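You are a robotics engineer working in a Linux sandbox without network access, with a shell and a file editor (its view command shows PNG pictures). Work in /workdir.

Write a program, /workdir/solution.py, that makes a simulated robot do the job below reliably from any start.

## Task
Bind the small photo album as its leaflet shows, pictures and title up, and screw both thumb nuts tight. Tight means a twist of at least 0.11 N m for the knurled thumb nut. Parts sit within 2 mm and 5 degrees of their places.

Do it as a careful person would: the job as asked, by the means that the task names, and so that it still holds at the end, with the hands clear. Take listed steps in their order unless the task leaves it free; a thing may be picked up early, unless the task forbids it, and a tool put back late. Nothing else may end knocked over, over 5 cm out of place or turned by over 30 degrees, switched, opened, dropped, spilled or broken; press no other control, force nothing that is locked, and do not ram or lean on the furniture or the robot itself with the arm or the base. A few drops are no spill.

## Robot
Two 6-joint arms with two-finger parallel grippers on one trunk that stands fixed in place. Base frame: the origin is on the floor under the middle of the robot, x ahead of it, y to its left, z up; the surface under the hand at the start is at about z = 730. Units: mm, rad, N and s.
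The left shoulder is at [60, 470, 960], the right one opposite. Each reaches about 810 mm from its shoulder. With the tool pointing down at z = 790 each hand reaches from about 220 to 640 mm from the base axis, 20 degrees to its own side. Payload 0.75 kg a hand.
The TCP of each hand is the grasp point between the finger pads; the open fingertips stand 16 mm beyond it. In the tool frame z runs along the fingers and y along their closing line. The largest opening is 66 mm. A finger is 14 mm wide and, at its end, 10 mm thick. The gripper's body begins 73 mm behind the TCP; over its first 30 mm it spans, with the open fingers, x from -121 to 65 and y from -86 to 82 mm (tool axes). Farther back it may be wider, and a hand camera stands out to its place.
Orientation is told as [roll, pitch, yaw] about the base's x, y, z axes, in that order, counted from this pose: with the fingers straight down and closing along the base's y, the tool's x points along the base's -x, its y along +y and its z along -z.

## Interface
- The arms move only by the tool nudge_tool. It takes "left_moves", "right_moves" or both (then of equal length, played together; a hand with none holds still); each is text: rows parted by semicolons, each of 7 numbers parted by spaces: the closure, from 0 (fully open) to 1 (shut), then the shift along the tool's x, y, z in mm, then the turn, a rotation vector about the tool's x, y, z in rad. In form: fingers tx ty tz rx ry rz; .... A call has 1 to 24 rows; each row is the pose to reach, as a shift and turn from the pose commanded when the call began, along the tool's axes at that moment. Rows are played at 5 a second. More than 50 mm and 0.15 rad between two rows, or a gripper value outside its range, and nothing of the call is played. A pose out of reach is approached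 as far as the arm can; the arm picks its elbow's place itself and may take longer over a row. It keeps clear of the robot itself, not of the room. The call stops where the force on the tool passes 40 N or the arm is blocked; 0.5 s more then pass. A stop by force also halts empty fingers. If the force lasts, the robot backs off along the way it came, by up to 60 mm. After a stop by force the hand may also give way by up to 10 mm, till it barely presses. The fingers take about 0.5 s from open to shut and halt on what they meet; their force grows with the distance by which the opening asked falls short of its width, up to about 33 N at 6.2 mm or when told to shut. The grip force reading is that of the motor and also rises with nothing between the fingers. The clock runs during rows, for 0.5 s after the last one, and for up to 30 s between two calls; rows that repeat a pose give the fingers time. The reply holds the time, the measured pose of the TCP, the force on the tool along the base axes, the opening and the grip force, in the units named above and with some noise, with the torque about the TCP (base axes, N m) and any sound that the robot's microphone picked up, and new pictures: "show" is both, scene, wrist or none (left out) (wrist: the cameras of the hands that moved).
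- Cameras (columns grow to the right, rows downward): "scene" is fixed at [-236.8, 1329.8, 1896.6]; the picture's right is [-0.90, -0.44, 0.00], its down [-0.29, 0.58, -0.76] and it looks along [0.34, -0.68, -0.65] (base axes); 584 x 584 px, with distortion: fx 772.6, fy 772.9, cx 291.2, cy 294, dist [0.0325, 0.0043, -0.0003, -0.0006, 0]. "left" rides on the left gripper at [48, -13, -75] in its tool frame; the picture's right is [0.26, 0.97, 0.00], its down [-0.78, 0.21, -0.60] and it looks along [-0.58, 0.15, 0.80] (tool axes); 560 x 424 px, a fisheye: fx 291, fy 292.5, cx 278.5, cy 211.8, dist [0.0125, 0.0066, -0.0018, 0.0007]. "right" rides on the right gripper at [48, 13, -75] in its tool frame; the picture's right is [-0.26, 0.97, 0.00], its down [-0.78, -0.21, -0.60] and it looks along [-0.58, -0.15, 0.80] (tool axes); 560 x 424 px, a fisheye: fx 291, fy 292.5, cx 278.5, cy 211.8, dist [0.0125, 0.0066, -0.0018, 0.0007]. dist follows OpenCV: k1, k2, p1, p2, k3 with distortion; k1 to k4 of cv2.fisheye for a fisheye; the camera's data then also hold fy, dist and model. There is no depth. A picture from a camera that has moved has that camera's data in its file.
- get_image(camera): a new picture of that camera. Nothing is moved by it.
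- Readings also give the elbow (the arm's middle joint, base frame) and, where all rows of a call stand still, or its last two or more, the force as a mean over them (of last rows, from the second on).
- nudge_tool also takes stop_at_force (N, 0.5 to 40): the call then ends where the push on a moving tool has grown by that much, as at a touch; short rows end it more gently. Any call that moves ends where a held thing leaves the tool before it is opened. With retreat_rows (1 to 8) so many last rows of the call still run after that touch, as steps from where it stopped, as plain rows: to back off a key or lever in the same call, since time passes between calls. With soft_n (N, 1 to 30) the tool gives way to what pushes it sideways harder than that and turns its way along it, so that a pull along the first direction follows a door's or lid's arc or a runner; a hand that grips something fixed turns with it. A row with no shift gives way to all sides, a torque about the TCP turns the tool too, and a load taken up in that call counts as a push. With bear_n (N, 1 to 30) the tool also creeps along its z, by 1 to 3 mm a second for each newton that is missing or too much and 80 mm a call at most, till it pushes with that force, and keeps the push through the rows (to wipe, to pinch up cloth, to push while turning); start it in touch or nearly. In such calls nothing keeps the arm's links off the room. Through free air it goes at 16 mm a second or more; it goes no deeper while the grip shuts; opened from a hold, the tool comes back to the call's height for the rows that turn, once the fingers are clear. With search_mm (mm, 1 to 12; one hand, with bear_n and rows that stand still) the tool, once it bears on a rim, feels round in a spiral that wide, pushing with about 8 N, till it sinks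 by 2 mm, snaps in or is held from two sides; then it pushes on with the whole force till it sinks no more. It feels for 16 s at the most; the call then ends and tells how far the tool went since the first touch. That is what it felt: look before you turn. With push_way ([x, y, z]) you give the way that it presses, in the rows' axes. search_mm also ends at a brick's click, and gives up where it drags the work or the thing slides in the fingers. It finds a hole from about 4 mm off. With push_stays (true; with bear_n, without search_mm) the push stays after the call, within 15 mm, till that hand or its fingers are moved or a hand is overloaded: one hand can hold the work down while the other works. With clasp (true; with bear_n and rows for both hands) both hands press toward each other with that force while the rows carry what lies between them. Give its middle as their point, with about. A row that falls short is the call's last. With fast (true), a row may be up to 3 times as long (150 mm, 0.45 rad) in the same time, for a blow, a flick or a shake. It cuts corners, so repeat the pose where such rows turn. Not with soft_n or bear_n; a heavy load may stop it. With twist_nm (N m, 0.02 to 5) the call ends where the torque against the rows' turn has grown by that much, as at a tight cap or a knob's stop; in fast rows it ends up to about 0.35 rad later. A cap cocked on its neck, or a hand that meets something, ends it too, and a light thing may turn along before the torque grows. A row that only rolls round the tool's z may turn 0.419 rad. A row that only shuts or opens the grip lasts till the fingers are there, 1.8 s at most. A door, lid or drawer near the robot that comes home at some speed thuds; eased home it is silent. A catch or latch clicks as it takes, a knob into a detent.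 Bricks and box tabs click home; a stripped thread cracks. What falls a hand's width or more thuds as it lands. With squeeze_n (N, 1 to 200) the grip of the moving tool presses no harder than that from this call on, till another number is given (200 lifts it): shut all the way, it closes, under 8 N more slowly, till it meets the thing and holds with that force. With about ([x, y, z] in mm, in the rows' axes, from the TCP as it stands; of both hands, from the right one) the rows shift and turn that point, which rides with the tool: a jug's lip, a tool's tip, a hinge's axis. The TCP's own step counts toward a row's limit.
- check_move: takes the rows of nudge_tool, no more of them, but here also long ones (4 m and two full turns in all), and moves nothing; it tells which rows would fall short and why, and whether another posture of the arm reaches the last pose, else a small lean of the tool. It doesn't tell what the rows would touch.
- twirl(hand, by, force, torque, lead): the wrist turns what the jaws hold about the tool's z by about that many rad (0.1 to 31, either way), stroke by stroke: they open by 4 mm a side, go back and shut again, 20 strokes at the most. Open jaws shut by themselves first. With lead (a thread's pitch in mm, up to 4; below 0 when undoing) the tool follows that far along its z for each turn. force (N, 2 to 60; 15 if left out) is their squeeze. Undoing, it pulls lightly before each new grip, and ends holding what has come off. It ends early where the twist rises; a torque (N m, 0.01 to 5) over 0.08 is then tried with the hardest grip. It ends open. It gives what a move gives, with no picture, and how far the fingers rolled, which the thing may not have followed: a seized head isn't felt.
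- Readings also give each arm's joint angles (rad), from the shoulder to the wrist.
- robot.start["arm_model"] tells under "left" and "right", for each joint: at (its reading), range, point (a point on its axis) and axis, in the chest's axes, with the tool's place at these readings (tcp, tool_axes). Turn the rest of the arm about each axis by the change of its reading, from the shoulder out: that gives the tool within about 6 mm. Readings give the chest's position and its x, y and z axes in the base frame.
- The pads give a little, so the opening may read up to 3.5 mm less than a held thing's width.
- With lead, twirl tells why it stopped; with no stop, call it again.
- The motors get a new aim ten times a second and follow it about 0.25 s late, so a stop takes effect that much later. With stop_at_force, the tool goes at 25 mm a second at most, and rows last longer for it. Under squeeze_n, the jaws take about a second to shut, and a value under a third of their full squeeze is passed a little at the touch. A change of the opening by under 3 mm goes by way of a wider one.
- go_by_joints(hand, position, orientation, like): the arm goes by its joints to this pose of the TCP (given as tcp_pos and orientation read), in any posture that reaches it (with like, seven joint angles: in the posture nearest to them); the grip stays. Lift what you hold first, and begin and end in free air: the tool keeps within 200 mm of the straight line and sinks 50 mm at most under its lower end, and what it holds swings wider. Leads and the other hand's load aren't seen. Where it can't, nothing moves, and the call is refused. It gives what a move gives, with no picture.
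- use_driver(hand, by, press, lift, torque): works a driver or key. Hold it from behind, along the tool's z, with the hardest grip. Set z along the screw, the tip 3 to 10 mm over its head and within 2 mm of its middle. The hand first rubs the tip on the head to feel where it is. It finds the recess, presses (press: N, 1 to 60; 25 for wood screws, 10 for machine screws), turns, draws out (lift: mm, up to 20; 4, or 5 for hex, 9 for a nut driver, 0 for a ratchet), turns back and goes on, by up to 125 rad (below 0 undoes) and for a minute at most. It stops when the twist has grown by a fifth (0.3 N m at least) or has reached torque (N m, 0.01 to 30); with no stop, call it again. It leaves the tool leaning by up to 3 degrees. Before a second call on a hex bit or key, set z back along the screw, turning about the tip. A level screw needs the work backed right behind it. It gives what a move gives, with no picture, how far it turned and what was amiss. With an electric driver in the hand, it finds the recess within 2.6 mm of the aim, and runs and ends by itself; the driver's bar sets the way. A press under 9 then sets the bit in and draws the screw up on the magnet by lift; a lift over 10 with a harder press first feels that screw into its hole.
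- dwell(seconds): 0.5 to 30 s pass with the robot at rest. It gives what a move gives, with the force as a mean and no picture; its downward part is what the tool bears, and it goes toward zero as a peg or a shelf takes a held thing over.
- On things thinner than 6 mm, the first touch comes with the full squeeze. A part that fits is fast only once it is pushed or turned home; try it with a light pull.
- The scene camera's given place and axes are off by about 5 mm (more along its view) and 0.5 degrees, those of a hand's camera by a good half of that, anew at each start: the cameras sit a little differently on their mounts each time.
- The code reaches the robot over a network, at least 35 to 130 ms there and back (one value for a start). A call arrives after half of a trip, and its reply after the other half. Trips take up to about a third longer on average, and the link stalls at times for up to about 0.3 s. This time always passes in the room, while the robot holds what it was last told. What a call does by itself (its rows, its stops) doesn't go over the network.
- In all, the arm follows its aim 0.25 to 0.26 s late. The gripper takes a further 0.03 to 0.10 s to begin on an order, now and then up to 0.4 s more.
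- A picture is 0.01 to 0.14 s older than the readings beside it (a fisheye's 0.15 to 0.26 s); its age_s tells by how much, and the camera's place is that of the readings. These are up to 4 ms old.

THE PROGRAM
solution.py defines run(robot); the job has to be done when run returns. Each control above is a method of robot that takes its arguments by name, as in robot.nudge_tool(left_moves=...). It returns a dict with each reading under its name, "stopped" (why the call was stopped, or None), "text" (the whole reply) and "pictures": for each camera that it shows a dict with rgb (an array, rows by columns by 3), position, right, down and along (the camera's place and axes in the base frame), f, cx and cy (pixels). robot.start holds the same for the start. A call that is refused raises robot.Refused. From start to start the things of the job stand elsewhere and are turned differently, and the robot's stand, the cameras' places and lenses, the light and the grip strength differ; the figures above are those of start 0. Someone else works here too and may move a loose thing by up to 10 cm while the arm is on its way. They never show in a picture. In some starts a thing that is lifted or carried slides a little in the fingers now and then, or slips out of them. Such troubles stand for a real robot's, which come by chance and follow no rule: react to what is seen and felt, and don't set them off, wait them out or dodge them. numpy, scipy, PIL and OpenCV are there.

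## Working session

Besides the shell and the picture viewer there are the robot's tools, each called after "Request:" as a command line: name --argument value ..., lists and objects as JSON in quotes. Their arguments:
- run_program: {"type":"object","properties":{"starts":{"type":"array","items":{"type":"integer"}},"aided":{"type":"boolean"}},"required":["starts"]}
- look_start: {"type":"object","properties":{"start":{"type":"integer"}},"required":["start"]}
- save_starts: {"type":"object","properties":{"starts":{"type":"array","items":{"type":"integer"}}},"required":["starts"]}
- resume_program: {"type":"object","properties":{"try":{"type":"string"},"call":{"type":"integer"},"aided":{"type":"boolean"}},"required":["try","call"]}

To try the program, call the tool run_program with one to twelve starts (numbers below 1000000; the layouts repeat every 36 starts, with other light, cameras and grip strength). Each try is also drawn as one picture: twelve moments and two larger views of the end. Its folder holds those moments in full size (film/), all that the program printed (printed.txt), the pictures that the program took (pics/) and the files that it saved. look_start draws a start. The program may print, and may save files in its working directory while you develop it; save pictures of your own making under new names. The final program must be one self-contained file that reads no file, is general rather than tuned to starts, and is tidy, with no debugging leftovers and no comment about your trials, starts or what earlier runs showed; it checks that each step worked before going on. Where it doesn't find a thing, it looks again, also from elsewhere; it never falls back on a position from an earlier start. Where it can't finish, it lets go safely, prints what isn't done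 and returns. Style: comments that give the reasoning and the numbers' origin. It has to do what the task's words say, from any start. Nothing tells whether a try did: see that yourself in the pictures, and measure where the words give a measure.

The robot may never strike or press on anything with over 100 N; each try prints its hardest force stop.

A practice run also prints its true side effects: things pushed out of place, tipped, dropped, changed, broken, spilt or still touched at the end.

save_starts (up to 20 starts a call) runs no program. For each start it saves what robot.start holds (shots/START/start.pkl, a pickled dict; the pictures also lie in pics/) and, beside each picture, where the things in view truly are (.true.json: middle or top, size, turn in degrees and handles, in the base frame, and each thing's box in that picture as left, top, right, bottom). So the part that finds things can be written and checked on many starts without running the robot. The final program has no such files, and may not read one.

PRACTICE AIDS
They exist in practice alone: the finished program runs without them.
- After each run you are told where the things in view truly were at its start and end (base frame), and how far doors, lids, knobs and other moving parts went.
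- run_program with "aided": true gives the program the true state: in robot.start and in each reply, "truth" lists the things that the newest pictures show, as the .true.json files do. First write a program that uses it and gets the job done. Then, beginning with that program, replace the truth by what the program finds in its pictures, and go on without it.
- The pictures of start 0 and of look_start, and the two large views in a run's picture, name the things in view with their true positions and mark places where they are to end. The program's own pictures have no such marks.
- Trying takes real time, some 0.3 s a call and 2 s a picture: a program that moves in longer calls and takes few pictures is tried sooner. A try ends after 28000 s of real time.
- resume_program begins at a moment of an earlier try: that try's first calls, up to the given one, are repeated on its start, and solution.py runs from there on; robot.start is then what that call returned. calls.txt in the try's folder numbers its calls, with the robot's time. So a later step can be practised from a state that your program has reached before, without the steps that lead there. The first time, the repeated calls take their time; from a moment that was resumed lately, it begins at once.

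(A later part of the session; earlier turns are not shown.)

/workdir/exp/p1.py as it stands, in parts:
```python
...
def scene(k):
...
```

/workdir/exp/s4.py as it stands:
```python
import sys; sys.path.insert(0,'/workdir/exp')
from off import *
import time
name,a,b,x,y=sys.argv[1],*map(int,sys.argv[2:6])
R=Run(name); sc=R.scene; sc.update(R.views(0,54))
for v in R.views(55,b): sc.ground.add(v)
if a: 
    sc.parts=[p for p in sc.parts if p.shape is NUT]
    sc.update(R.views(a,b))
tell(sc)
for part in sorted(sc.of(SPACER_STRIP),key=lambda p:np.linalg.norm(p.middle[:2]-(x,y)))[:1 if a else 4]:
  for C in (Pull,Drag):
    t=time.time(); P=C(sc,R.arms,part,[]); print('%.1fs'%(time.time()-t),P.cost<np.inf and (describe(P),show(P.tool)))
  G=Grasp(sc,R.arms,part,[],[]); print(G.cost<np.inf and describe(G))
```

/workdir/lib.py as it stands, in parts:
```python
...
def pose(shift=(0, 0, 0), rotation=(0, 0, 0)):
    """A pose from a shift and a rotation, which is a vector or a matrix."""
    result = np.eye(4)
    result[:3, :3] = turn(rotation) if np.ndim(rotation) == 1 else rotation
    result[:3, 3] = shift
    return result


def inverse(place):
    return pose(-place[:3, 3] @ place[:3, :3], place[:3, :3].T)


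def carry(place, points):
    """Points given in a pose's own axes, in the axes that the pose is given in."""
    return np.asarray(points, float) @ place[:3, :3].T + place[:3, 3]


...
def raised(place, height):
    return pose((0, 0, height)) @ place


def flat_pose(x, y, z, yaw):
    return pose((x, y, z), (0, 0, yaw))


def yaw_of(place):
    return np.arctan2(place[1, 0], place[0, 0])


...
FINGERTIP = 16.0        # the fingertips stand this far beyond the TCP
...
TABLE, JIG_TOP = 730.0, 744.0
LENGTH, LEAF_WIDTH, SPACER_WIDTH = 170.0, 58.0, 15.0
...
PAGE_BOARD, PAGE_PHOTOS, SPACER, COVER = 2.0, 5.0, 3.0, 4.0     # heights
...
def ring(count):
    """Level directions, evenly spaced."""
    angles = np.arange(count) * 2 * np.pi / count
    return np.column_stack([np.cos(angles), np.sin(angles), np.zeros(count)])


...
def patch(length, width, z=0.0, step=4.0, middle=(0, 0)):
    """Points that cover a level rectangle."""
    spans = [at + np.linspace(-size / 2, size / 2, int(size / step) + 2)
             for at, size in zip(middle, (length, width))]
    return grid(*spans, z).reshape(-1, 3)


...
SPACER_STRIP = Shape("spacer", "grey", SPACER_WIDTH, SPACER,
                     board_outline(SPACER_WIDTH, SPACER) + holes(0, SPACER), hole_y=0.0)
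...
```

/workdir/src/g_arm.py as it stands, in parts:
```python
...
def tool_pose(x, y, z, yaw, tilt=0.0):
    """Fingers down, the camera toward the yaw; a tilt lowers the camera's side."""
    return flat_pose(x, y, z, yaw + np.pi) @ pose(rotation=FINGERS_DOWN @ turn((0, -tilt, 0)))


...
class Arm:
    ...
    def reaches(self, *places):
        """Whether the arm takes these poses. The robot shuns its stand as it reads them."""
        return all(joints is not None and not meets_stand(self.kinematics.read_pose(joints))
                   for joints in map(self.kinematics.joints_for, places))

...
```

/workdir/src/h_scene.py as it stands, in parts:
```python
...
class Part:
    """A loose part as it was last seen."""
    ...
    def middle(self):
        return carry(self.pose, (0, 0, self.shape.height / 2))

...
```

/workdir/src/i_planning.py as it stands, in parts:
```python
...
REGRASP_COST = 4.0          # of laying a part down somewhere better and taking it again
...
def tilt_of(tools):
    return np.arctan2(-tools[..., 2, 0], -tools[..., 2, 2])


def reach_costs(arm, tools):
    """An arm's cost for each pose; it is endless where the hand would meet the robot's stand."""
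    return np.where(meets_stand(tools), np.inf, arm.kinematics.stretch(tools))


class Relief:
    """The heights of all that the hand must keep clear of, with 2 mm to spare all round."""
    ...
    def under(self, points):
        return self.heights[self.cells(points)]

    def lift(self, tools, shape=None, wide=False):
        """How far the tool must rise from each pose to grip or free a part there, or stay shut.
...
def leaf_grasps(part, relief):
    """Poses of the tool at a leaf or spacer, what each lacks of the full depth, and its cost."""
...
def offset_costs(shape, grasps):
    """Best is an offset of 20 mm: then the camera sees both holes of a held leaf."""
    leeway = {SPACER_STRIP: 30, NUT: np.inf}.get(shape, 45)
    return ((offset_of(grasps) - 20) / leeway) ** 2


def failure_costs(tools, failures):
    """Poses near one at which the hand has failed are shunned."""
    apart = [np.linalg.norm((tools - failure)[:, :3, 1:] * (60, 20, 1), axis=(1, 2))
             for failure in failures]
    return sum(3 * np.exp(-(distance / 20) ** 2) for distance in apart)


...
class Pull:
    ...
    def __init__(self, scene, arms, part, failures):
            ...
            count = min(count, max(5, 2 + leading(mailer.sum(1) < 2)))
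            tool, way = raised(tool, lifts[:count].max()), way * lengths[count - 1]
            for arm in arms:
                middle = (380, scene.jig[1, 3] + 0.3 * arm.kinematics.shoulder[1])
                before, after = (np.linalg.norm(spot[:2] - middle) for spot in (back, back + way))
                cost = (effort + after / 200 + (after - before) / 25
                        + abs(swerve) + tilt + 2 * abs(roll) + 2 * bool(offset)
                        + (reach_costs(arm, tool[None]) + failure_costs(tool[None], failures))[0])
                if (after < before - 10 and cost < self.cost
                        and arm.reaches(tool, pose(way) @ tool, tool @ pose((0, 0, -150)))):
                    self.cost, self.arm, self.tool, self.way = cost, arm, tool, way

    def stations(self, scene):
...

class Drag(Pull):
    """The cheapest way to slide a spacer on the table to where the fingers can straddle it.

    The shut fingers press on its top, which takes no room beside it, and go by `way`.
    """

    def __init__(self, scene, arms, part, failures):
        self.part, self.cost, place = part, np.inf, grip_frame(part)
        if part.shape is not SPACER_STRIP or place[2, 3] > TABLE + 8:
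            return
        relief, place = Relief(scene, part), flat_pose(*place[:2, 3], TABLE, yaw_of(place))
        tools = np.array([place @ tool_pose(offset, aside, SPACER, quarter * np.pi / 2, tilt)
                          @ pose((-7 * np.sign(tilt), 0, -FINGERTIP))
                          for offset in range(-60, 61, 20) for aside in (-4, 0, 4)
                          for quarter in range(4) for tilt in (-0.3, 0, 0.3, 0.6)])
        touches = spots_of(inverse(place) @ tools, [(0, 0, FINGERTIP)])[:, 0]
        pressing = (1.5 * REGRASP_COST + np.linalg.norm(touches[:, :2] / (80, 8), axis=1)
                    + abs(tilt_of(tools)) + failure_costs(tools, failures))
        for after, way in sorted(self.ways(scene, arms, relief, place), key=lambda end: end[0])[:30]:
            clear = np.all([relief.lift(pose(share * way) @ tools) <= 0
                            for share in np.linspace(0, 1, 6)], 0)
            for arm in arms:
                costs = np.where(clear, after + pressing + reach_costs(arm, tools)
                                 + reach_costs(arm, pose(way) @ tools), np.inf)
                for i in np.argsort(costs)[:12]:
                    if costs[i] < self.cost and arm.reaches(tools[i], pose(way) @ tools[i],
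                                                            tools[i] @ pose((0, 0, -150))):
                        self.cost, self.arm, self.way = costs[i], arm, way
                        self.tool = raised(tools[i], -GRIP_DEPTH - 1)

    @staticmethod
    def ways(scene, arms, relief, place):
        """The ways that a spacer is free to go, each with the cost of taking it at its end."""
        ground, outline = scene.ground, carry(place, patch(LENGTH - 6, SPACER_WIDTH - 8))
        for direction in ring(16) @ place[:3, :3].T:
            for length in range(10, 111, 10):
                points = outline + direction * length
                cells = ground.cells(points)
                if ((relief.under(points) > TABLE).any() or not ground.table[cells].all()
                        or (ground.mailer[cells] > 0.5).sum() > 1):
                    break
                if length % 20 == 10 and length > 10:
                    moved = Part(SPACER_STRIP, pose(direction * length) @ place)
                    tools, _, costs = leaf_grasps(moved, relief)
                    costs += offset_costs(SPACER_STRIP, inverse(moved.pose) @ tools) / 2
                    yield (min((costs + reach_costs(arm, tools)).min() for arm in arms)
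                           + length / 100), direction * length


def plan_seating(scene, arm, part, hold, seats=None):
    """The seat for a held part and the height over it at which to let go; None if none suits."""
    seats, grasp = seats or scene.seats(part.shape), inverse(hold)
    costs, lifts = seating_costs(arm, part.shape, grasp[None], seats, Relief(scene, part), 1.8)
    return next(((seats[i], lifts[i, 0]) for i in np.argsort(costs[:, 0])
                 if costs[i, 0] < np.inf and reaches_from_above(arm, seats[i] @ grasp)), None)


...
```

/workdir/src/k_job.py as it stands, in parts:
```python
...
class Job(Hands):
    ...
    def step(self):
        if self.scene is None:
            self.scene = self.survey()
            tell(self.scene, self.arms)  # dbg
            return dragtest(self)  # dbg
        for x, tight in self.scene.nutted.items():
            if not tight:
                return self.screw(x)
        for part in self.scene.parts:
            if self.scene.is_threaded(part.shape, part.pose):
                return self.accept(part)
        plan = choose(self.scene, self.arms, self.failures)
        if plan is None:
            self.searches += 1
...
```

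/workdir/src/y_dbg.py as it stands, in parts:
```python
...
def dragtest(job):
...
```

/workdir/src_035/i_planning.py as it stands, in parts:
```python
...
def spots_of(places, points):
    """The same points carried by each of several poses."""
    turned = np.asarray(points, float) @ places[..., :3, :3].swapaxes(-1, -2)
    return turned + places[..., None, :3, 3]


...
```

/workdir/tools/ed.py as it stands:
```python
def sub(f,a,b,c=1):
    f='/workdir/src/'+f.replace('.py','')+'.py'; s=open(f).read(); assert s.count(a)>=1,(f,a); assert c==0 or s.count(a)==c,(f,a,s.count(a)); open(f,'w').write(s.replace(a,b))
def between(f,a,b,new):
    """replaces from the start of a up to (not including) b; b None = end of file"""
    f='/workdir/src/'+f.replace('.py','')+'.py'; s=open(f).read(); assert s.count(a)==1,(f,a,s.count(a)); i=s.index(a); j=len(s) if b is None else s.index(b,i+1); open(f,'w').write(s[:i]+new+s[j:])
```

Request:
run_program --starts '[16,22,35,32]'

```text
start 16: the program ran to its end; ended at 331 s after 135 calls; force stops 0; side effects: none; picture: runs/037_start16/film.png
truly, at the start (base frame, mm): blue album page middle [580.0, 187.0, 748.0], turned -3.0 degrees; album spacer middle [329.0, 382.0, 747.0], turned -100.0 degrees; orange album page middle [516.0, -119.0, 746.0], turned -178.0 degrees; album spacer middle [316.0, 153.0, 731.0], turned 83.0 degrees; yellow album page middle [393.0, 361.0, 751.0], turned -70.0 degrees; album spacer middle [416.0, 368.0, 747.0], turned -100.0 degrees; green album page middle [569.0, 9.0, 748.0], turned -3.0 degrees; album spacer middle [492.0, 419.0, 744.0], turned 42.0 degrees; album front cover middle [575.0, 98.0, 748.0], turned -3.0 degrees; knurled thumb nut middle [462.0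, 76.0, 737.0], turned 82.0 degrees; knurled thumb nut middle [442.0, -30.0, 737.0], turned 141.0 degrees; spacer rest middle [394.0, 371.0, 738.0], turned -10.0 degrees; pink mailer right inner wall middle [420.0, 518.0, 731.0], turned to -0.0 degrees (shut 90.0, open 0.0); pink mailer right wall top middle [420.0, 548.0, 731.0], turned to -0.0 degrees (shut 90.0, open 0.0); album back cover middle [385.0, 100.0, 762.0], turned -90.0 degrees; pink mailer right outer wall middle [420.0, 579.0, 731.0], turned to -0.0 degrees (shut 90.0, open 0.0)
truly, at the end (base frame, mm): blue album page middle [580.0, 187.0, 748.0], turned -3.0 degrees; album spacer middle [329.0, 382.0, 747.0], turned -100.0 degrees; orange album page middle [516.0, -119.0, 746.0], turned -178.0 degrees; album spacer middle [313.0, 88.0, 731.0], turned 83.0 degrees; yellow album page middle [393.0, 361.0, 751.0], turned -70.0 degrees; album spacer middle [416.0, 368.0, 747.0], turned -100.0 degrees; green album page middle [569.0, 9.0, 748.0], turned -3.0 degrees; album spacer middle [492.0, 419.0, 744.0], turned 42.0 degrees; album front cover middle [575.0, 98.0, 748.0], turned -3.0 degrees; knurled thumb nut middle [462.0, 76.0, 737.0], turned 82.0 degrees; knurled thumb nut middle [442.0, -30.0, 737.0], turned 141.0 degrees; pink mailer right front ear middle [344.0, 589.0, 731.0], turned to -0.0 degrees (shut 90.0, open 0.0); pink mailer right inner wall middle [420.0, 518.0, 731.0], turned to -0.0 degrees (shut 90.0, open 0.0); pink mailer right wall top middle [420.0, 548.0, 731.0], turned to -0.0 degrees (shut 90.0, open 0.0); pink mailer right outer wall middle [420.0, 579.0, 731.0], turned to -0.0 degrees (shut 90.0, open 0.0); spacer rest middle [394.0, 371.0, 738.0], turned -10.0 degrees
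truly, parts that move: pink mailer right inner wall turns from 90 (shut) to 0 (open) degrees: -0 at the start, -0 to -0 on the way, -0 at the end; pink mailer right wall top turns from 90 (shut) to 0 (open) degrees: -0 at the start, -0 to -0 on the way, -0 at the end; pink mailer right outer wall turns from 90 (shut) to 0 (open) degrees: -0 at the start, -0 to -0 on the way, -0 at the end; pink mailer right front ear turns from 90 (shut) to 0 (open) degrees: -0 at the start, -0 to -0 on the way, -0 at the end
setbacks 0 calls 132 cpu 53
Not done: the blue page isn't on the posts; the spacer isn't on the posts; the orange page isn't on the posts; the spacer isn't on the posts; the yellow page isn't on the posts; the spacer isn't on the posts; the green page isn't on the posts; the spacer isn't on the posts; the front cover isn't on the posts; a thumb nut isn't tight; a thumb nut isn't tight.

start 22: the program ran to its end; ended at 334 s after 144 calls; force stops 0; side effects: none; picture: runs/037_start22/film.png
truly, at the start (base frame, mm): blue album page middle [340.0, 210.0, 751.0], turned -85.0 degrees; album spacer middle [296.0, 211.0, 747.0], turned 81.0 degrees; orange album page middle [436.0, -264.0, 744.0], turned -178.0 degrees; album spacer middle [352.0, 264.0, 747.0], turned 113.0 degrees; yellow album page middle [535.0, 220.0, 736.0], turned 25.0 degrees; album spacer middle [535.0, 258.0, 731.0], turned -34.0 degrees; green album page middle [497.0, -138.0, 748.0], turned -7.0 degrees; album spacer middle [442.0, 321.0, 731.0], turned -175.0 degrees; album front cover middle [503.0, -48.0, 748.0], turned 3.0 degrees; knurled thumb nut middle [257.0, -255.0, 737.0], turned 164.0 degrees; knurled thumb nut middle [665.0, -230.0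, 737.0], turned -34.0 degrees; spacer rest middle [344.0, 246.0, 738.0], turned -7.0 degrees; album back cover middle [335.0, -50.0, 762.0], turned -90.0 degrees; page rest middle [503.0, -48.0, 738.0], turned -87.0 degrees; pink mailer right inner wall middle [370.0, 368.0, 731.0], turned to -0.0 degrees (shut 90.0, open 0.0); pink mailer right wall top middle [370.0, 398.0, 731.0], turned to -0.0 degrees (shut 90.0, open 0.0)
truly, at the end (base frame, mm): blue album page middle [340.0, 210.0, 751.0], turned -85.0 degrees; album spacer middle [296.0, 211.0, 747.0], turned 81.0 degrees; orange album page middle [435.0, -264.0, 744.0], turned -178.0 degrees; album spacer middle [352.0, 264.0, 747.0], turned 113.0 degrees; yellow album page middle [538.0, 217.0, 736.0], turned 21.0 degrees; album spacer middle [541.0, 252.0, 731.0], turned -32.0 degrees; green album page middle [497.0, -138.0, 748.0], turned -7.0 degrees; album spacer middle [540.0, 336.0, 731.0], turned -175.0 degrees; album front cover middle [503.0, -48.0, 748.0], turned 3.0 degrees; knurled thumb nut middle [257.0, -255.0, 737.0], turned 164.0 degrees; knurled thumb nut middle [665.0, -230.0, 737.0], turned -34.0 degrees; pink mailer middle [370.0, 545.0, 731.0], turned -90.0 degrees; pink mailer front wall middle [293.0, 545.0, 731.0], turned to 0.0 degrees (shut 90.0, open 0.0); pink mailer right front ear middle [294.0, 439.0, 731.0], turned to -0.0 degrees (shut 90.0, open 0.0); pink mailer right outer wall middle [370.0, 429.0, 731.0], turned to -0.0 degrees (shut 90.0, open 0.0); pink mailer right wall top middle [370.0, 398.0, 731.0], turned to -0.0 degrees (shut 90.0, open 0.0)
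truly, parts that move: pink mailer right inner wall turns from 90 (shut) to 0 (open) degrees: -0 at the start, -0 to -0 on the way, -0 at the end; pink mailer right wall top turns from 90 (shut) to 0 (open) degrees: -0 at the start, -0 to -0 on the way, -0 at the end; pink mailer right front ear turns from 90 (shut) to 0 (open) degrees: -0 at the start, -0 to -0 on the way, -0 at the end; pink mailer right outer wall turns from 90 (shut) to 0 (open) degrees: -0 at the start, -0 to -0 on the way, -0 at the end; pink mailer right back ear turns from 90 (shut) to 0 (open) degrees: 0 at the start, 0 to 0 on the way, 0 at the end; pink mailer right lid wing turns from 90 (shut) to 0 (open) degrees: 0 at the start, 0 to 0 on the way, 0 at the end; pink mailer back wall turns from 90 (shut) to 0 (open) degrees: -0 at the start, -0 to -0 on the way, -0 at the end; pink mailer front wall turns from 90 (shut) to 0 (open) degrees: 0 at the start, 0 to 0 on the way, 0 at the end
setbacks 0 calls 141 cpu 50
Not done: the blue page isn't on the posts; the spacer isn't on the posts; the orange page isn't on the posts; the spacer isn't on the posts; the yellow page isn't on the posts; the spacer isn't on the posts; the green page isn't on the posts; the spacer isn't on the posts; the front cover isn't on the posts; a thumb nut isn't tight; a thumb nut isn't tight.

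start 35: the program ran to its end; ended at 345 s after 145 calls; force stops 0; side effects: none; picture: runs/037_start35/film.png
truly, at the start (base frame, mm): blue album page middle [299.0, 127.0, 748.0], turned -123.0 degrees; album spacer middle [247.0, -63.0, 731.0], turned 84.0 degrees; orange album page middle [500.0, -351.0, 748.0], turned -177.0 degrees; album spacer middle [404.0, -54.0, 746.0], turned 86.0 degrees; yellow album page middle [466.0, 167.0, 743.0], turned 143.0 degrees; album spacer middle [514.0, 31.0, 747.0], turned 3.0 degrees; green album page middle [515.0, -237.0, 748.0], turned -2.0 degrees; album spacer middle [411.0, 105.0, 750.0], turned -87.0 degrees; album front cover middle [563.0, -105.0, 748.0], turned 125.0 degrees; knurled thumb nut middle [310.0, -309.0, 737.0], turned 2.0 degrees; knurled thumb nut middle [303.0, -358.0, 737.0], turned -125.0 degrees; spacer rest middle [344.0, 102.0, 738.0], turned 2.0 degrees; album back cover middle [335.0, -150.0, 762.0], turned -90.0 degrees; pink mailer right inner wall middle [370.0, 268.0, 731.0], turned to -0.0 degrees (shut 90.0, open 0.0); pink mailer right wall top middle [370.0, 298.0, 731.0], turned to -0.0 degrees (shut 90.0, open 0.0); page rest middle [518.0, -148.0, 738.0], turned -92.0 degrees
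truly, at the end (base frame, mm): blue album page middle [299.0, 127.0, 748.0], turned -123.0 degrees; album spacer middle [247.0, -45.0, 731.0], turned 83.0 degrees; orange album page middle [500.0, -351.0, 748.0], turned -177.0 degrees; album spacer middle [404.0, -54.0, 746.0], turned 86.0 degrees; yellow album page middle [466.0, 168.0, 743.0], turned 143.0 degrees; album spacer middle [514.0, 31.0, 747.0], turned 3.0 degrees; green album page middle [515.0, -237.0, 748.0], turned -2.0 degrees; album spacer middle [411.0, 105.0, 750.0], turned -87.0 degrees; album front cover middle [563.0, -105.0, 748.0], turned 125.0 degrees; knurled thumb nut middle [310.0, -309.0, 737.0], turned 2.0 degrees; knurled thumb nut middle [303.0, -358.0, 737.0], turned -125.0 degrees; pink mailer middle [370.0, 445.0, 731.0], turned -90.0 degrees; pink mailer left front ear middle [294.0, 551.0, 731.0], turned to -0.0 degrees (shut 90.0, open 0.0); pink mailer front wall middle [293.0, 445.0, 731.0], turned to 0.0 degrees (shut 90.0, open 0.0); pink mailer left outer wall middle [370.0, 561.0, 731.0], turned to -0.0 degrees (shut 90.0, open 0.0); pink mailer left wall top middle [370.0, 592.0, 731.0], turned to -0.0 degrees (shut 90.0, open 0.0)
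truly, parts that move: pink mailer right inner wall turns from 90 (shut) to 0 (open) degrees: -0 at the start, -0 to -0 on the way, -0 at the end; pink mailer right wall top turns from 90 (shut) to 0 (open) degrees: -0 at the start, -0 to -0 on the way, -0 at the end; pink mailer right front ear turns from 90 (shut) to 0 (open) degrees: -0 at the start, -0 to -0 on the way, -0 at the end; pink mailer right outer wall turns from 90 (shut) to 0 (open) degrees: -0 at the start, -0 to -0 on the way, -0 at the end; pink mailer front wall turns from 90 (shut) to 0 (open) degrees: 0 at the start, 0 to 0 on the way, 0 at the end; pink mailer right back ear turns from 90 (shut) to 0 (open) degrees: 0 at the start, 0 to 0 on the way, 0 at the end; pink mailer right lid wing turns from 90 (shut) to 0 (open) degrees: 0 at the start, 0 to 0 on the way, 0 at the end; pink mailer lid turns from 90 (shut) to 0 (open) degrees: -0 at the start, -0 to -0 on the way, -0 at the end
setbacks 0 calls 141 cpu 59
Not done: the blue page isn't on the posts; the spacer isn't on the posts; the orange page isn't on the posts; the spacer isn't on the posts; the yellow page isn't on the posts; the spacer isn't on the posts; the green page isn't on the posts; the spacer isn't on the posts; the front cover isn't on the posts; a thumb nut isn't tight; a thumb nut isn't tight.

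start 32: the program ran to its end; ended at 328 s after 136 calls; force stops 0; side effects: none; picture: runs/037_start32/film.png
truly, at the start (base frame, mm): blue album page middle [575.0, 245.0, 746.0], turned 85.0 degrees; album spacer middle [327.0, 199.0, 747.0], turned -86.0 degrees; orange album page middle [551.0, -130.0, 748.0], turned 15.0 degrees; album spacer middle [304.0, 124.0, 731.0], turned -81.0 degrees; yellow album page middle [451.0, 242.0, 751.0], turned 131.0 degrees; album spacer middle [436.0, 163.0, 747.0], turned -89.0 degrees; green album page middle [568.0, -39.0, 748.0], turned 3.0 degrees; album spacer middle [419.0, 217.0, 752.0], turned 89.0 degrees; album front cover middle [563.0, 50.0, 748.0], turned 3.0 degrees; knurled thumb nut middle [390.0, -224.0, 737.0], turned -87.0 degrees; knurled thumb nut middle [437.0, -281.0, 737.0], turned -166.0 degrees; album back cover middle [385.0, -50.0, 762.0], turned -90.0 degrees; spacer rest middle [393.0, 203.0, 738.0], turned 4.0 degrees; page rest middle [563.0, 50.0, 738.0], turned -87.0 degrees; pink mailer right inner wall middle [420.0, 368.0, 731.0], turned to -0.0 degrees (shut 90.0, open 0.0); pink mailer right wall top middle [420.0, 398.0, 731.0], turned to -0.0 degrees (shut 90.0, open 0.0)
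truly, at the end (base frame, mm): blue album page middle [575.0, 245.0, 746.0], turned 85.0 degrees; album spacer middle [327.0, 199.0, 747.0], turned -86.0 degrees; orange album page middle [551.0, -130.0, 748.0], turned 15.0 degrees; album spacer middle [310.0, -10.0, 731.0], turned -81.0 degrees; yellow album page middle [451.0, 242.0, 751.0], turned 131.0 degrees; album spacer middle [436.0, 163.0, 747.0], turned -89.0 degrees; green album page middle [568.0, -39.0, 748.0], turned 3.0 degrees; album spacer middle [419.0, 217.0, 752.0], turned 89.0 degrees; album front cover middle [563.0, 50.0, 748.0], turned 3.0 degrees; knurled thumb nut middle [390.0, -224.0, 737.0], turned -87.0 degrees; knurled thumb nut middle [437.0, -281.0, 737.0], turned -166.0 degrees; pink mailer front wall middle [343.0, 545.0, 731.0], turned to 0.0 degrees (shut 90.0, open 0.0); pink mailer right front ear middle [344.0, 439.0, 731.0], turned to -0.0 degrees (shut 90.0, open 0.0); pink mailer middle [420.0, 545.0, 731.0], turned -90.0 degrees; pink mailer right outer wall middle [420.0, 429.0, 731.0], turned to -0.0 degrees (shut 90.0, open 0.0); pink mailer right wall top middle [420.0, 398.0, 731.0], turned to -0.0 degrees (shut 90.0, open 0.0)
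truly, parts that move: pink mailer right inner wall turns from 90 (shut) to 0 (open) degrees: -0 at the start, -0 to -0 on the way, -0 at the end; pink mailer right wall top turns from 90 (shut) to 0 (open) degrees: -0 at the start, -0 to -0 on the way, -0 at the end; pink mailer right front ear turns from 90 (shut) to 0 (open) degrees: -0 at the start, -0 to -0 on the way, -0 at the end; pink mailer right outer wall turns from 90 (shut) to 0 (open) degrees: -0 at the start, -0 to -0 on the way, -0 at the end; pink mailer right back ear turns from 90 (shut) to 0 (open) degrees: 0 at the start, 0 to 0 on the way, 0 at the end; pink mailer right lid wing turns from 90 (shut) to 0 (open) degrees: 0 at the start, 0 to 0 on the way, 0 at the end; pink mailer front wall turns from 90 (shut) to 0 (open) degrees: 0 at the start, 0 to 0 on the way, 0 at the end
setbacks 0 calls 132 cpu 56
Not done: the blue page isn't on the posts; the spacer isn't on the posts; the orange page isn't on the posts; the spacer isn't on the posts; the yellow page isn't on the posts; the spacer isn't on the posts; the green page isn't on the posts; the spacer isn't on the posts; the front cover isn't on the posts; a thumb nut isn't tight; a thumb nut isn't tight.
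```

```bash
cd /workdir; for s in 16 22 35 32; do echo == $s; grep 'DRAG\|RESULT\|hook\|slid\|SETB\|no drag' runs/037_start$s/say.txt | sed 's/ [0-9]*s\]/]/; s/  */ /g; s/\[ /[/g' | cut -c1-200; done
```

```text
== 16
[59] DRAG Far spacer left cost 6.8 at [320.2 152.6 729.7 -2.1 0.4 82.5] n168 off -7 tilt 17 ask 2 [-9.31 -69.38 0. ] [320.4 154.5 746.9 180. 17.2 -97.6]
[63] hook [0.9 -0.6 -3.1 0.2 -0.1 -0.1]
[64] slid [-1. -2.7 -2.3 -0. 0.4 -0.3] [-4.2, 11.5, 7.6]
[74] RESULT [310.9 83.2 729.7 -2.1 0.4 82.5] [318.4 102.8 728.5 1.6 -0.3 81.7]
[80] DRAG Far spacer left cost 6.8 at [318.2 102.8 728. 0.9 -0.3 81.7] n189 off 0 tilt -0 ask 0 [-10.05 -69.27 0. ] [318.3 102.8 745.5 180. -0. -8.3]
[84] hook [-0.1 2.8 -2.6 -0.4 0.3 0.4]
[85] slid [2.1 -0.2 -2.2 -0.5 0.4 -0.1] [-5.2, 11.3, 7.1]
[94] RESULT [308.2 33.5 728. 0.9 -0.3 81.7] [314.6 50.4 728.6 2. -0.5 82.7]
[99] DRAG Far spacer left cost 6.7 at [315. 50.6 727.8 1.6 -0.3 82.6] n197 off -0 tilt -0 ask -0 [-13.08 48.26 0. ] [315. 50.6 745.5 180. -0. 172.7]
[103] hook [-0.8 -1.6 -2.4 0.3 -0.3 0.3]
[104] slid [-1.6 -2.7 -2.7 0.7 -0.3 0.2] [5.9, -8.4, -2.7]
[113] RESULT [301.9 98.9 727.8 1.6 -0.3 82.6] [310.4 67.8 728.6 1.9 -0.3 83.1]
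[118] DRAG Far spacer left cost 6.8 at [310.5 68.1 727.9 1.3 -0.1 83. ] n200 off -0 tilt -0 ask -0 [6.03 49.64 0. ] [310.5 68.1 745.5 180. -0. 173.1]
[122] hook [-0.1 -2.5 -2.3 0.1 -0.3 0.1]
[123] slid [-0.8 -4.2 -2.8 0.8 -0.5 0. ] [3.2, -7.4, 1.4]
[132] RESULT [316.5 117.8 727.9 1.3 -0.1 83. ] [316.4 86.8 728.7 2.9 -0.5 83.1]
== 22
[68] DRAG Far spacer left cost 6.8 at [434.8 322. 724.9 -0.6 0.1 5.3] n173 off 7 tilt -17 ask 1 [47.77 -14.78 0. ] [432.9 321.9 746.9 180. -17.2 -174.7]
[72] hook [-0.7 0.4 -0.8 0. -0.2 -0. ]
[73] slid [0.6 -1.6 -0.2 -0. 0. 0.3] [-12.6, 3.9, 7.0]
[82] RESULT [482.6 307.3 724.9 -0.6 0.1 5.3] [464.8 312.7 725.1 3.4 -0. 5.1]
[87] DRAG Far spacer left cost 6.9 at [464.9 312.8 725.1 3.3 0.3 5. ] n153 off 0 tilt -0 ask -3 [97.49 50.95 0. ] [464.9 312.7 745.5 180. -0. -174.9]
[91] hook [0.8 -0.4 -1.1 0. -0. 0.2]
[92] slid [-0.1 -1. 2.5 0. -0.2 -0.3] [-12.1, 1.6, 2.5]
[101] RESULT [562.4 363.8 725.1 3.3 0.3 5. ] [489.1 322.8 724.9 0.6 0.1 4.9]
[106] DRAG Far spacer left cost 6.5 at [489.1 322.6 725.4 -0.2 0.4 5. ] n191 off 0 tilt -0 ask -0 [45.05 53.58 0. ] [489.1 322.6 745.5 180. -0. -85.1]
[110] hook [0.8 -0.3 -0.8 0.1 0. -0.2]
[111] slid [1.4 0.6 2.1 -0.1 0. -0.1] [-10.5, 0.6, 3.4]
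[121] RESULT [534.1 376.2 725.4 -0.2 0.4 5. ] [511.9 343.7 724.1 2.6 0. 5.5]
[127] DRAG Far spacer left cost 6.6 at [511.5 344. 724.9 2.5 0.1 5.5] n193 off -0 tilt -0 ask 0 [66.93 -20.49 0. ] [511.5 344. 745.5 180. -0. 95.5]
[131] hook [-1.2 -0.4 -0.5 -0.1 0.2 0. ]
[132] slid [-0.6 -0.1 1.4 0. -0.1 -0. ] [-14.4, 3.6, 2.4]
[141] RESULT [578.4 323.6 724.9 2.5 0.1 5.5] [533.5 337.6 723.7 -5.2 -0. 5.4]
== 35
[67] DRAG Far spacer right cost 8.3 at [239.9 -64. 728.8 -6.7 -0.2 83.3] n189 off -0 tilt -17 ask -0 [13.73 -48.08 0. ] [241.8 -64.2 746.9 180. -17.2 173.4]
[71] hook [-1. -0.4 -3.5 -0.2 -0.1 -0.1]
[72] slid [0.8 0.1 -0.9 -0.4 -0.1 0.3] [5.2, 7.3, -3.7]
[81] RESULT [253.7 -112.1 728.8 -6.7 -0.2 83.3] [244.1 -86.4 728.7 3.2 -0. 83.2]
[86] DRAG Far spacer right cost 7.7 at [243.3 -85.7 728.8 -1.5 0. 83.3] n187 off -0 tilt 17 ask 0 [-8.28 -69.51 0. ] [245.4 -86. 746.9 180. 17.2 -6.8]
[90] hook [1.1 0.8 -3.5 0.5 -0.1 0.5]
[91] slid [-0.6 -4.1 -3.5 1.2 0.1 -0.1] [4.8, 8.4, -1.0]
[101] RESULT [235. -155.2 728.8 -1.5 0. 83.3] [237.5 -130.5 728.9 4.3 0.1 82.8]
[106] DRAG Far spacer right cost 7.4 at [236.8 -129.9 728.8 -1.2 0. 82.8] n183 off -0 tilt 17 ask -0 [24.8 43.42 0. ] [239. -130.2 746.9 180. 17.2 -7.2]
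[110] hook [1.1 -0.1 -3.4 0.3 0.1 0. ]
[111] slid [1. 0.4 -2. 0.1 0. -0.2] [-4.7, -10.3, 7.3]
[121] RESULT [261.6 -86.5 728.8 -1.2 0. 82.8] [251.7 -101.5 728.5 2.2 0. 82.4]
[126] DRAG Far spacer right cost 7.8 at [251. -101. 728.6 -1.5 0.1 82.6] n187 off -0 tilt 17 ask -0 [-18.06 67.63 0. ] [253.1 -101.3 746.9 180. 17.2 -7.6]
[130] hook [0.4 -0.6 -3.3 0.2 -0.1 -0. ]
[131] slid [3.1 -0.4 -4.4 0.4 0.4 -0.2] [-3.8, -10.9, 8.4]
[141] RESULT [232.9 -33.4 728.6 -1.5 0.1 82.6] [240.7 -46.7 728.6 1.7 0.1 82.8]
== 32
[60] DRAG Far spacer left cost 7.4 at [307.3 121. 730.9 -2.8 -0.1 98.1] n177 off -0 tilt -0 ask -3 [12.7 -89.1 0. ] [307.2 121. 745.5 180. -0. 98.1]
[64] hook [-1.4 0.9 -4.6 -0.3 -0.5 -0.1]
[65] slid [-0.7 3.1 -4.4 -0.3 -0.4 -0.2] [-4.3, 11.4, 9.2]
[74] RESULT [320. 31.9 730.9 -2.8 -0.1 98.1] [321. 48.1 729.7 2.1 -0.1 97.9]
[79] DRAG Far spacer left cost 6.9 at [321. 48.7 730.1 0.9 -0.1 97.9] n167 off -0 tilt -0 ask 1 [-12.61 -48.38 0. ] [321.1 48.7 745.5 180. -0. 97.9]
[83] hook [-1.8 0.9 -4.6 -0. -0.3 0.1]
[84] slid [-1.2 4.7 -4.3 -0.4 -0.2 -0.1] [-4.2, 12.3, 6.9]
[93] RESULT [308.4 0.4 730.1 0.9 -0.1 97.9] [314.8 7.4 729.3 1.3 -0.1 97.4]
[98] DRAG Far spacer left cost 6.4 at [314.9 8. 730.3 0.6 0. 97.3] n171 off 0 tilt -0 ask 1 [-24.9 43.36 0. ] [314.9 8. 745.5 180. -0. 97.4]
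[102] hook [-2.7 1.6 -4.4 -0.4 -0.5 -0.2]
[103] slid [-4. 0.9 -4.2 -0.4 -0.7 0.3] [5.9, -8.7, -2.4]
[112] RESULT [290. 51.4 730.3 0.6 0. 97.3] [300.6 29. 729.9 2.5 -0. 97.6]
[117] DRAG Far spacer left cost 6.5 at [300.4 29.7 729.4 0.9 0.4 97.6] n180 off 0 tilt -0 ask -1 [6.58 -49.56 0. ] [300.4 29.7 745.5 180. -0. -82.4]
[121] hook [-0.1 1.8 -4.3 -0.2 0. 0.1]
[122] slid [1. -2.9 -4.3 0.4 0.3 0.1] [-5.8, 13.6, 8.0]
[132] RESULT [306.9 -19.9 729.4 0.9 0.4 97.6] [311.1 -13.5 729.8 1.1 -0.1 98. ]
```

```bash
cd /workdir; PYTHONPATH=tools python - <<'EOF'
from ed import *
sub('k_job','''            return dragtest(self)  # dbg
''','')
between('i_planning','class Drag(Pull):','def plan_seating(','''class Drag(Pull):
    """The cheapest way to slide a spacer on the table to where the fingers can straddle it.

    The shut fingers press on its top, which takes no room beside it, and go by `way`. They aim
    some 7 mm too low, which makes about as many newtons; the spacer follows most of the way.
    """

    def __init__(self, scene, arms, part, failures):
        self.part, self.cost, height = part, np.inf, part.pose[2, 3]
        if part.shape is not SPACER_STRIP or height > TABLE + 8:
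            return
        relief, place = Relief(scene, part), flat_pose(*part.middle[:2], TABLE, yaw_of(part.pose))
        tools = np.array([place @ tool_pose(offset, aside, SPACER, quarter * np.pi / 2, tilt)
                          @ pose((-7 * np.sign(tilt), 0, -FINGERTIP))
                          for offset in range(-60, 61, 20) for aside in (-4, 0, 4)
                          for quarter in range(4) for tilt in (-0.3, 0, 0.3, 0.6)])
        touches = spots_of(inverse(place) @ tools, [(0, 0, FINGERTIP)])[:, 0, :2]
        pressing = (1.5 * REGRASP_COST + np.linalg.norm(touches / (80, 8), axis=1)
                    + abs(tilt_of(tools)) + failure_costs(tools, failures))
        ways = sorted(self.ways(scene, arms, relief, place), key=lambda option: option[0])
        for after, way in ways[:30]:
            clear = np.all([relief.lift(pose(share * way) @ tools) <= 0
                            for share in np.linspace(0, 1, 6)], 0)
            for arm in arms:
                costs = np.where(clear, after + pressing + reach_costs(arm, tools)
                                 + reach_costs(arm, pose(way) @ tools), np.inf)
                for i in np.argsort(costs)[:12]:
                    tool = raised(tools[i], min(0, height - TABLE) - 6)
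                    if costs[i] < self.cost and self.can_pull(arm, tool, way):
                        self.cost, self.arm, self.tool, self.way = costs[i], arm, tool, way

    @staticmethod
    def ways(scene, arms, relief, place):
        """The ways that a spacer is free to go, each with the cost of taking it afterward."""
        ground, outline = scene.ground, carry(place, patch(LENGTH - 6, SPACER_WIDTH - 8))
        for direction in ring(16) @ place[:3, :3].T:
            for length in range(10, 111, 10):
                way = direction * length
                cells = ground.cells(outline + way)
                if ((relief.under(outline + way) > TABLE).any() or not ground.table[cells].all()
                        or (ground.mailer[cells] > 0.5).sum() > 1):
                    break
                if length in (30, 50, 70, 90, 110):
                    moved = Part(SPACER_STRIP, pose(0.8 * way) @ place)
                    tools, _, costs = leaf_grasps(moved, relief)
                    costs += offset_costs(SPACER_STRIP, inverse(moved.pose) @ tools) / 2
                    taking = min((costs + reach_costs(arm, tools)).min() for arm in arms)
                    yield taking + length / 100, way


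''')
sub('i_planning','''                if (after < before - 10 and cost < self.cost
                        and arm.reaches(tool, pose(way) @ tool, tool @ pose((0, 0, -150)))):
                    self.cost, self.arm, self.tool, self.way = cost, arm, tool, way
''','''                if after < before - 10 and cost < self.cost and self.can_pull(arm, tool, way):
                    self.cost, self.arm, self.tool, self.way = cost, arm, tool, way

    @staticmethod
    def can_pull(arm, tool, way):
        return arm.reaches(tool, pose(way) @ tool, tool @ pose((0, 0, -150)))
''')
EOF
grep -n "class Drag" -A3 src/i_planning.py | head; grep -n "^def plan_seating" -B4 src/i_planning.py; python build.py lib; python build.py; cd exp;  python s4.py 036_start385 591 632 218 -48 | cut -c1-250; cd ..; rm -rf src_037; cp -r src src_038
```

```text
257:class Drag(Pull):
258-    """The cheapest way to slide a spacer on the table to where the fingers can straddle it.
259-
260-    The shut fingers press on its top, which takes no room beside it, and go by `way`. They aim
303-                    taking = min((costs + reach_costs(arm, tools)).min() for arm in arms)
304-                    yield taking + length / 100, way
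305-
306-
307:def plan_seating(scene, arm, part, hold, seats=None):
  scene: spa [218, -48, 730, -1, 0, 142] n250; gre [281, 52, 762, 0, 0, -89] n538; fro [498, 76, 746, -1, 1, 0] n527; thu [391, -163, 729, -5, -5, 0] n114; thu [365, 53, 729, 1, 0, 0] n104 | rests [[500, 76, 90], [278, 348, 9]]
0.4s False
1.3s ('Drag spacer right cost 7.7 at [218.  -48.1 730.3  -0.8   0.3 142.2] n250 off 34 tilt 34 ask 1 [ -7.9 -28.9   0. ]', array([252.2, -74.7, 744.2, 180. ,  34.4, -37.8]))
Grasp spacer right cost 29.4 at [218.  -48.1 730.3  -0.8   0.3 142.2] n250 off -5 tilt 30 ask 1 lift 9.6 
```

Request:
run_program --starts '[456,457,465,439,440,449,453,433,448,464,467,461]'

```text
start 456: the program ran to its end; ended at 2780 s after 1121 calls; force stops 0; side effects: none; picture: runs/038_start456/film.png
truly, at the start (base frame, mm): blue album page middle [529.0, 238.0, 744.0], turned 90.0 degrees; album spacer middle [278.0, 476.0, 743.0], turned -93.0 degrees; orange album page middle [397.0, -82.0, 741.0], turned 3.0 degrees; album spacer middle [310.0, 395.0, 747.0], turned -96.0 degrees; yellow album page middle [420.0, 431.0, 750.0], turned 160.0 degrees; album spacer middle [521.0, 297.0, 748.0], turned -20.0 degrees; green album page middle [525.0, 18.0, 748.0], turned -2.0 degrees; album spacer middle [398.0, 386.0, 747.0], turned -96.0 degrees; album front cover middle [527.0, 107.0, 748.0], turned -2.0 degrees; knurled thumb nut middle [631.0, -107.0, 737.0], turned -145.0 degrees; knurled thumb nut middle [299.0, -127.0, 738.0], turned -31.0 degrees; album back cover middle [335.0, 100.0, 762.0], turned -90.0 degrees; spacer rest middle [332.0, 392.0, 738.0], turned -6.0 degrees; page rest middle [527.0, 107.0, 738.0], turned -92.0 degrees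; pink mailer right inner wall middle [369.0, 518.0, 731.0], turned to -0.0 degrees (shut 90.0, open 0.0); pink mailer right wall top middle [369.0, 548.0, 731.0], turned to -0.0 degrees (shut 90.0, open 0.0)
truly, at the end (base frame, mm): blue album page middle [336.0, 100.0, 750.0], turned -90.0 degrees; album spacer middle [357.0, 101.0, 766.0], turned 90.0 degrees; orange album page middle [335.0, 100.0, 755.0], turned -90.0 degrees; album spacer middle [357.0, 100.0, 756.0], turned -90.0 degrees; yellow album page middle [335.0, 100.0, 760.0], turned -90.0 degrees; green album page middle [336.0, 100.0, 765.0], turned -90.0 degrees; album spacer middle [357.0, 100.0, 761.0], turned -90.0 degrees; album front cover middle [336.0, 101.0, 770.0], turned -90.0 degrees; knurled thumb nut middle [357.0, 40.0, 778.0], turned 154.0 degrees; knurled thumb nut middle [356.0, 160.0, 778.0], turned 116.0 degrees; pink mailer right inner wall middle [369.0, 518.0, 731.0], turned to -0.0 degrees (shut 90.0, open 0.0); pink mailer right wall top middle [369.0, 548.0, 731.0], turned to -0.0 degrees (shut 90.0, open 0.0); pink mailer right outer wall middle [369.0, 579.0, 731.0], turned to -0.0 degrees (shut 90.0, open 0.0); pink mailer right front ear middle [294.0, 589.0, 731.0], turned to -0.0 degrees (shut 90.0, open 0.0); spacer rest middle [332.0, 392.0, 738.0], turned -6.0 degrees; pink mailer right back ear middle [444.0, 589.0, 731.0], turned to 0.0 degrees (shut 90.0, open 0.0)
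truly, parts that move: pink mailer right inner wall turns from 90 (shut) to 0 (open) degrees: -0 at the start, -0 to -0 on the way, -0 at the end; pink mailer right wall top turns from 90 (shut) to 0 (open) degrees: -0 at the start, -0 to -0 on the way, -0 at the end; pink mailer right front ear turns from 90 (shut) to 0 (open) degrees: -0 at the start, -0 to -0 on the way, -0 at the end; pink mailer right outer wall turns from 90 (shut) to 0 (open) degrees: -0 at the start, -0 to -0 on the way, -0 at the end; pink mailer right back ear turns from 90 (shut) to 0 (open) degrees: 0 at the start, 0 to 0 on the way, 0 at the end; pink mailer right lid wing turns from 90 (shut) to 0 (open) degrees: 0 at the start, 0 to 0 on the way, 0 at the end; pink mailer tuck flap turns from 90 (shut) to 0 (open) degrees: -0 at the start, -0 to -0 on the way, -0 at the end
setbacks 3 calls 1116 cpu 136
The album is bound.

start 457: the program ran to its end; ended at 1863 s after 994 calls; force stops 0; side effects: none; picture: runs/038_start457/film.png
truly, at the start (base frame, mm): blue album page middle [501.0, 160.0, 748.0], turned 0.0 degrees; album spacer middle [202.0, -43.0, 731.0], turned -88.0 degrees; orange album page middle [369.0, -122.0, 741.0], turned 20.0 degrees; album spacer middle [200.0, 275.0, 731.0], turned -79.0 degrees; yellow album page middle [436.0, 329.0, 743.0], turned -70.0 degrees; album spacer middle [305.0, 349.0, 747.0], turned -81.0 degrees; green album page middle [500.0, -18.0, 748.0], turned 0.0 degrees; album spacer middle [237.0, 363.0, 747.0], turned 95.0 degrees; album front cover middle [501.0, 71.0, 748.0], turned 0.0 degrees; knurled thumb nut middle [354.0, -109.0, 747.0], turned 78.0 degrees; knurled thumb nut middle [392.0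, -166.0, 737.0], turned 175.0 degrees; spacer rest middle [284.0, 345.0, 738.0], turned 9.0 degrees; album back cover middle [285.0, 50.0, 762.0], turned -90.0 degrees; album leaflet middle [714.0, 163.0, 863.0], turned -87.0 degrees; pink mailer right inner wall middle [320.0, 468.0, 731.0], turned to -0.0 degrees (shut 90.0, open 0.0); page rest middle [501.0, 71.0, 738.0], turned -90.0 degrees
truly, at the end (base frame, mm): blue album page middle [285.0, 50.0, 750.0], turned -90.0 degrees; album spacer middle [306.0, 50.0, 766.0], turned -90.0 degrees; orange album page middle [285.0, 50.0, 755.0], turned -90.0 degrees; album spacer middle [307.0, 50.0, 756.0], turned -90.0 degrees; yellow album page middle [285.0, 50.0, 760.0], turned -90.0 degrees; album spacer middle [306.0, 50.0, 751.0], turned -90.0 degrees; green album page middle [285.0, 50.0, 765.0], turned -90.0 degrees; album spacer middle [306.0, 50.0, 761.0], turned -90.0 degrees; album front cover middle [285.0, 50.0, 770.0], turned -90.0 degrees; knurled thumb nut middle [307.0, -11.0, 778.0], turned -1.0 degrees; knurled thumb nut middle [307.0, 109.0, 778.0], turned 12.0 degrees; pink mailer right wall top middle [320.0, 498.0, 731.0], turned to -0.0 degrees (shut 90.0, open 0.0); pink mailer right inner wall middle [320.0, 468.0, 731.0], turned to -0.0 degrees (shut 90.0, open 0.0); pink mailer right outer wall middle [320.0, 529.0, 731.0], turned to -0.0 degrees (shut 90.0, open 0.0); pink mailer right back ear middle [395.0, 539.0, 731.0], turned to 0.0 degrees (shut 90.0, open 0.0); pink mailer right front ear middle [244.0, 539.0, 731.0], turned to -0.0 degrees (shut 90.0, open 0.0)
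truly, parts that move: pink mailer right inner wall turns from 90 (shut) to 0 (open) degrees: -0 at the start, -0 to -0 on the way, -0 at the end; pink mailer right wall top turns from 90 (shut) to 0 (open) degrees: -0 at the start, -0 to -0 on the way, -0 at the end; pink mailer right outer wall turns from 90 (shut) to 0 (open) degrees: -0 at the start, -0 to -0 on the way, -0 at the end; pink mailer right front ear turns from 90 (shut) to 0 (open) degrees: -0 at the start, -0 to -0 on the way, -0 at the end; pink mailer right back ear turns from 90 (shut) to 0 (open) degrees: 0 at the start, 0 to 0 on the way, 0 at the end; pink mailer right lid wing turns from 90 (shut) to 0 (open) degrees: 0 at the start, 0 to 0 on the way, 0 at the end
setbacks 3 calls 990 cpu 158
The album is bound.

start 465: the program ran to its end; ended at 1693 s after 891 calls; force stops 0; side effects: none; picture: runs/038_start465/film.png
truly, at the start (base frame, mm): blue album page middle [534.0, 104.0, 748.0], turned 1.0 degrees; album spacer middle [269.0, 338.0, 731.0], turned -84.0 degrees; orange album page middle [538.0, -163.0, 748.0], turned 1.0 degrees; album spacer middle [347.0, 305.0, 755.0], turned -91.0 degrees; yellow album page middle [382.0, 240.0, 750.0], turned 35.0 degrees; album spacer middle [350.0, 149.0, 731.0], turned -157.0 degrees; green album page middle [536.0, -74.0, 748.0], turned 1.0 degrees; album spacer middle [430.0, 277.0, 747.0], turned -84.0 degrees; album front cover middle [535.0, 15.0, 748.0], turned 1.0 degrees; knurled thumb nut middle [276.0, -128.0, 737.0], turned 26.0 degrees; knurled thumb nut middle [401.0, -106.0, 737.0], turned -126.0 degrees; album back cover middle [335.0, 0.0, 762.0], turned -90.0 degrees; spacer rest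 middle [364.0, 270.0, 738.0], turned 6.0 degrees; page rest middle [535.0, 15.0, 738.0], turned -89.0 degrees; pink mailer right inner wall middle [370.0, 418.0, 731.0], turned to -0.0 degrees (shut 90.0, open 0.0); pink mailer right wall top middle [370.0, 448.0, 731.0], turned to -0.0 degrees (shut 90.0, open 0.0)
truly, at the end (base frame, mm): blue album page middle [335.0, 0.0, 750.0], turned -90.0 degrees; album spacer middle [356.0, 0.0, 751.0], turned 90.0 degrees; orange album page middle [335.0, 0.0, 755.0], turned -90.0 degrees; album spacer middle [357.0, 1.0, 761.0], turned -90.0 degrees; yellow album page middle [335.0, 1.0, 760.0], turned -90.0 degrees; album spacer middle [357.0, 0.0, 756.0], turned -90.0 degrees; green album page middle [335.0, 0.0, 765.0], turned -90.0 degrees; album spacer middle [357.0, 1.0, 766.0], turned 90.0 degrees; album front cover middle [335.0, 1.0, 770.0], turned -90.0 degrees; knurled thumb nut middle [356.0, 61.0, 778.0], turned -160.0 degrees; knurled thumb nut middle [356.0, -59.0, 778.0], turned 97.0 degrees; pink mailer right front ear middle [294.0, 489.0, 731.0], turned to -0.0 degrees (shut 90.0, open 0.0); pink mailer right outer wall middle [370.0, 479.0, 731.0], turned to -0.0 degrees (shut 90.0, open 0.0); pink mailer right wall top middle [370.0, 448.0, 731.0], turned to -0.0 degrees (shut 90.0, open 0.0); pink mailer front wall middle [293.0, 595.0, 731.0], turned to 0.0 degrees (shut 90.0, open 0.0); pink mailer right inner wall middle [370.0, 418.0, 731.0], turned to -0.0 degrees (shut 90.0, open 0.0)
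truly, parts that move: pink mailer right inner wall turns from 90 (shut) to 0 (open) degrees: -0 at the start, -0 to -0 on the way, -0 at the end; pink mailer right wall top turns from 90 (shut) to 0 (open) degrees: -0 at the start, -0 to -0 on the way, -0 at the end; pink mailer right front ear turns from 90 (shut) to 0 (open) degrees: -0 at the start, -0 to -0 on the way, -0 at the end; pink mailer right outer wall turns from 90 (shut) to 0 (open) degrees: -0 at the start, -0 to -0 on the way, -0 at the end; pink mailer right back ear turns from 90 (shut) to 0 (open) degrees: 0 at the start, 0 to 0 on the way, 0 at the end; pink mailer right lid wing turns from 90 (shut) to 0 (open) degrees: 0 at the start, 0 to 0 on the way, 0 at the end; pink mailer front wall turns from 90 (shut) to 0 (open) degrees: 0 at the start, 0 to 0 on the way, 0 at the end
setbacks 2 calls 887 cpu 96
The album is bound.

start 439: the program ran to its end; ended at 1590 s after 868 calls; force stops 0; side effects: none; picture: runs/038_start439/film.png
truly, at the start (base frame, mm): blue album page middle [290.0, 292.0, 748.0], turned 74.0 degrees; album spacer middle [233.0, 368.0, 747.0], turned -86.0 degrees; orange album page middle [470.0, -68.0, 748.0], turned 0.0 degrees; album spacer middle [200.0, 303.0, 731.0], turned -88.0 degrees; yellow album page middle [415.0, 371.0, 747.0], turned 101.0 degrees; album spacer middle [384.0, 467.0, 731.0], turned -171.0 degrees; green album page middle [470.0, 21.0, 748.0], turned 0.0 degrees; album spacer middle [364.0, 360.0, 754.0], turned -94.0 degrees; album front cover middle [533.0, 159.0, 743.0], turned -87.0 degrees; knurled thumb nut middle [382.0, 154.0, 737.0], turned -94.0 degrees; knurled thumb nut middle [333.0,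 -96.0, 737.0], turned 109.0 degrees; album back cover middle [285.0, 100.0, 762.0], turned -90.0 degrees; page rest middle [470.0, 110.0, 738.0], turned -90.0 degrees; spacer rest middle [298.0, 355.0, 738.0], turned 0.0 degrees; pink mailer right inner wall middle [320.0, 518.0, 731.0], turned to -0.0 degrees (shut 90.0, open 0.0); pink mailer right wall top middle [320.0, 548.0, 731.0], turned to -0.0 degrees (shut 90.0, open 0.0)
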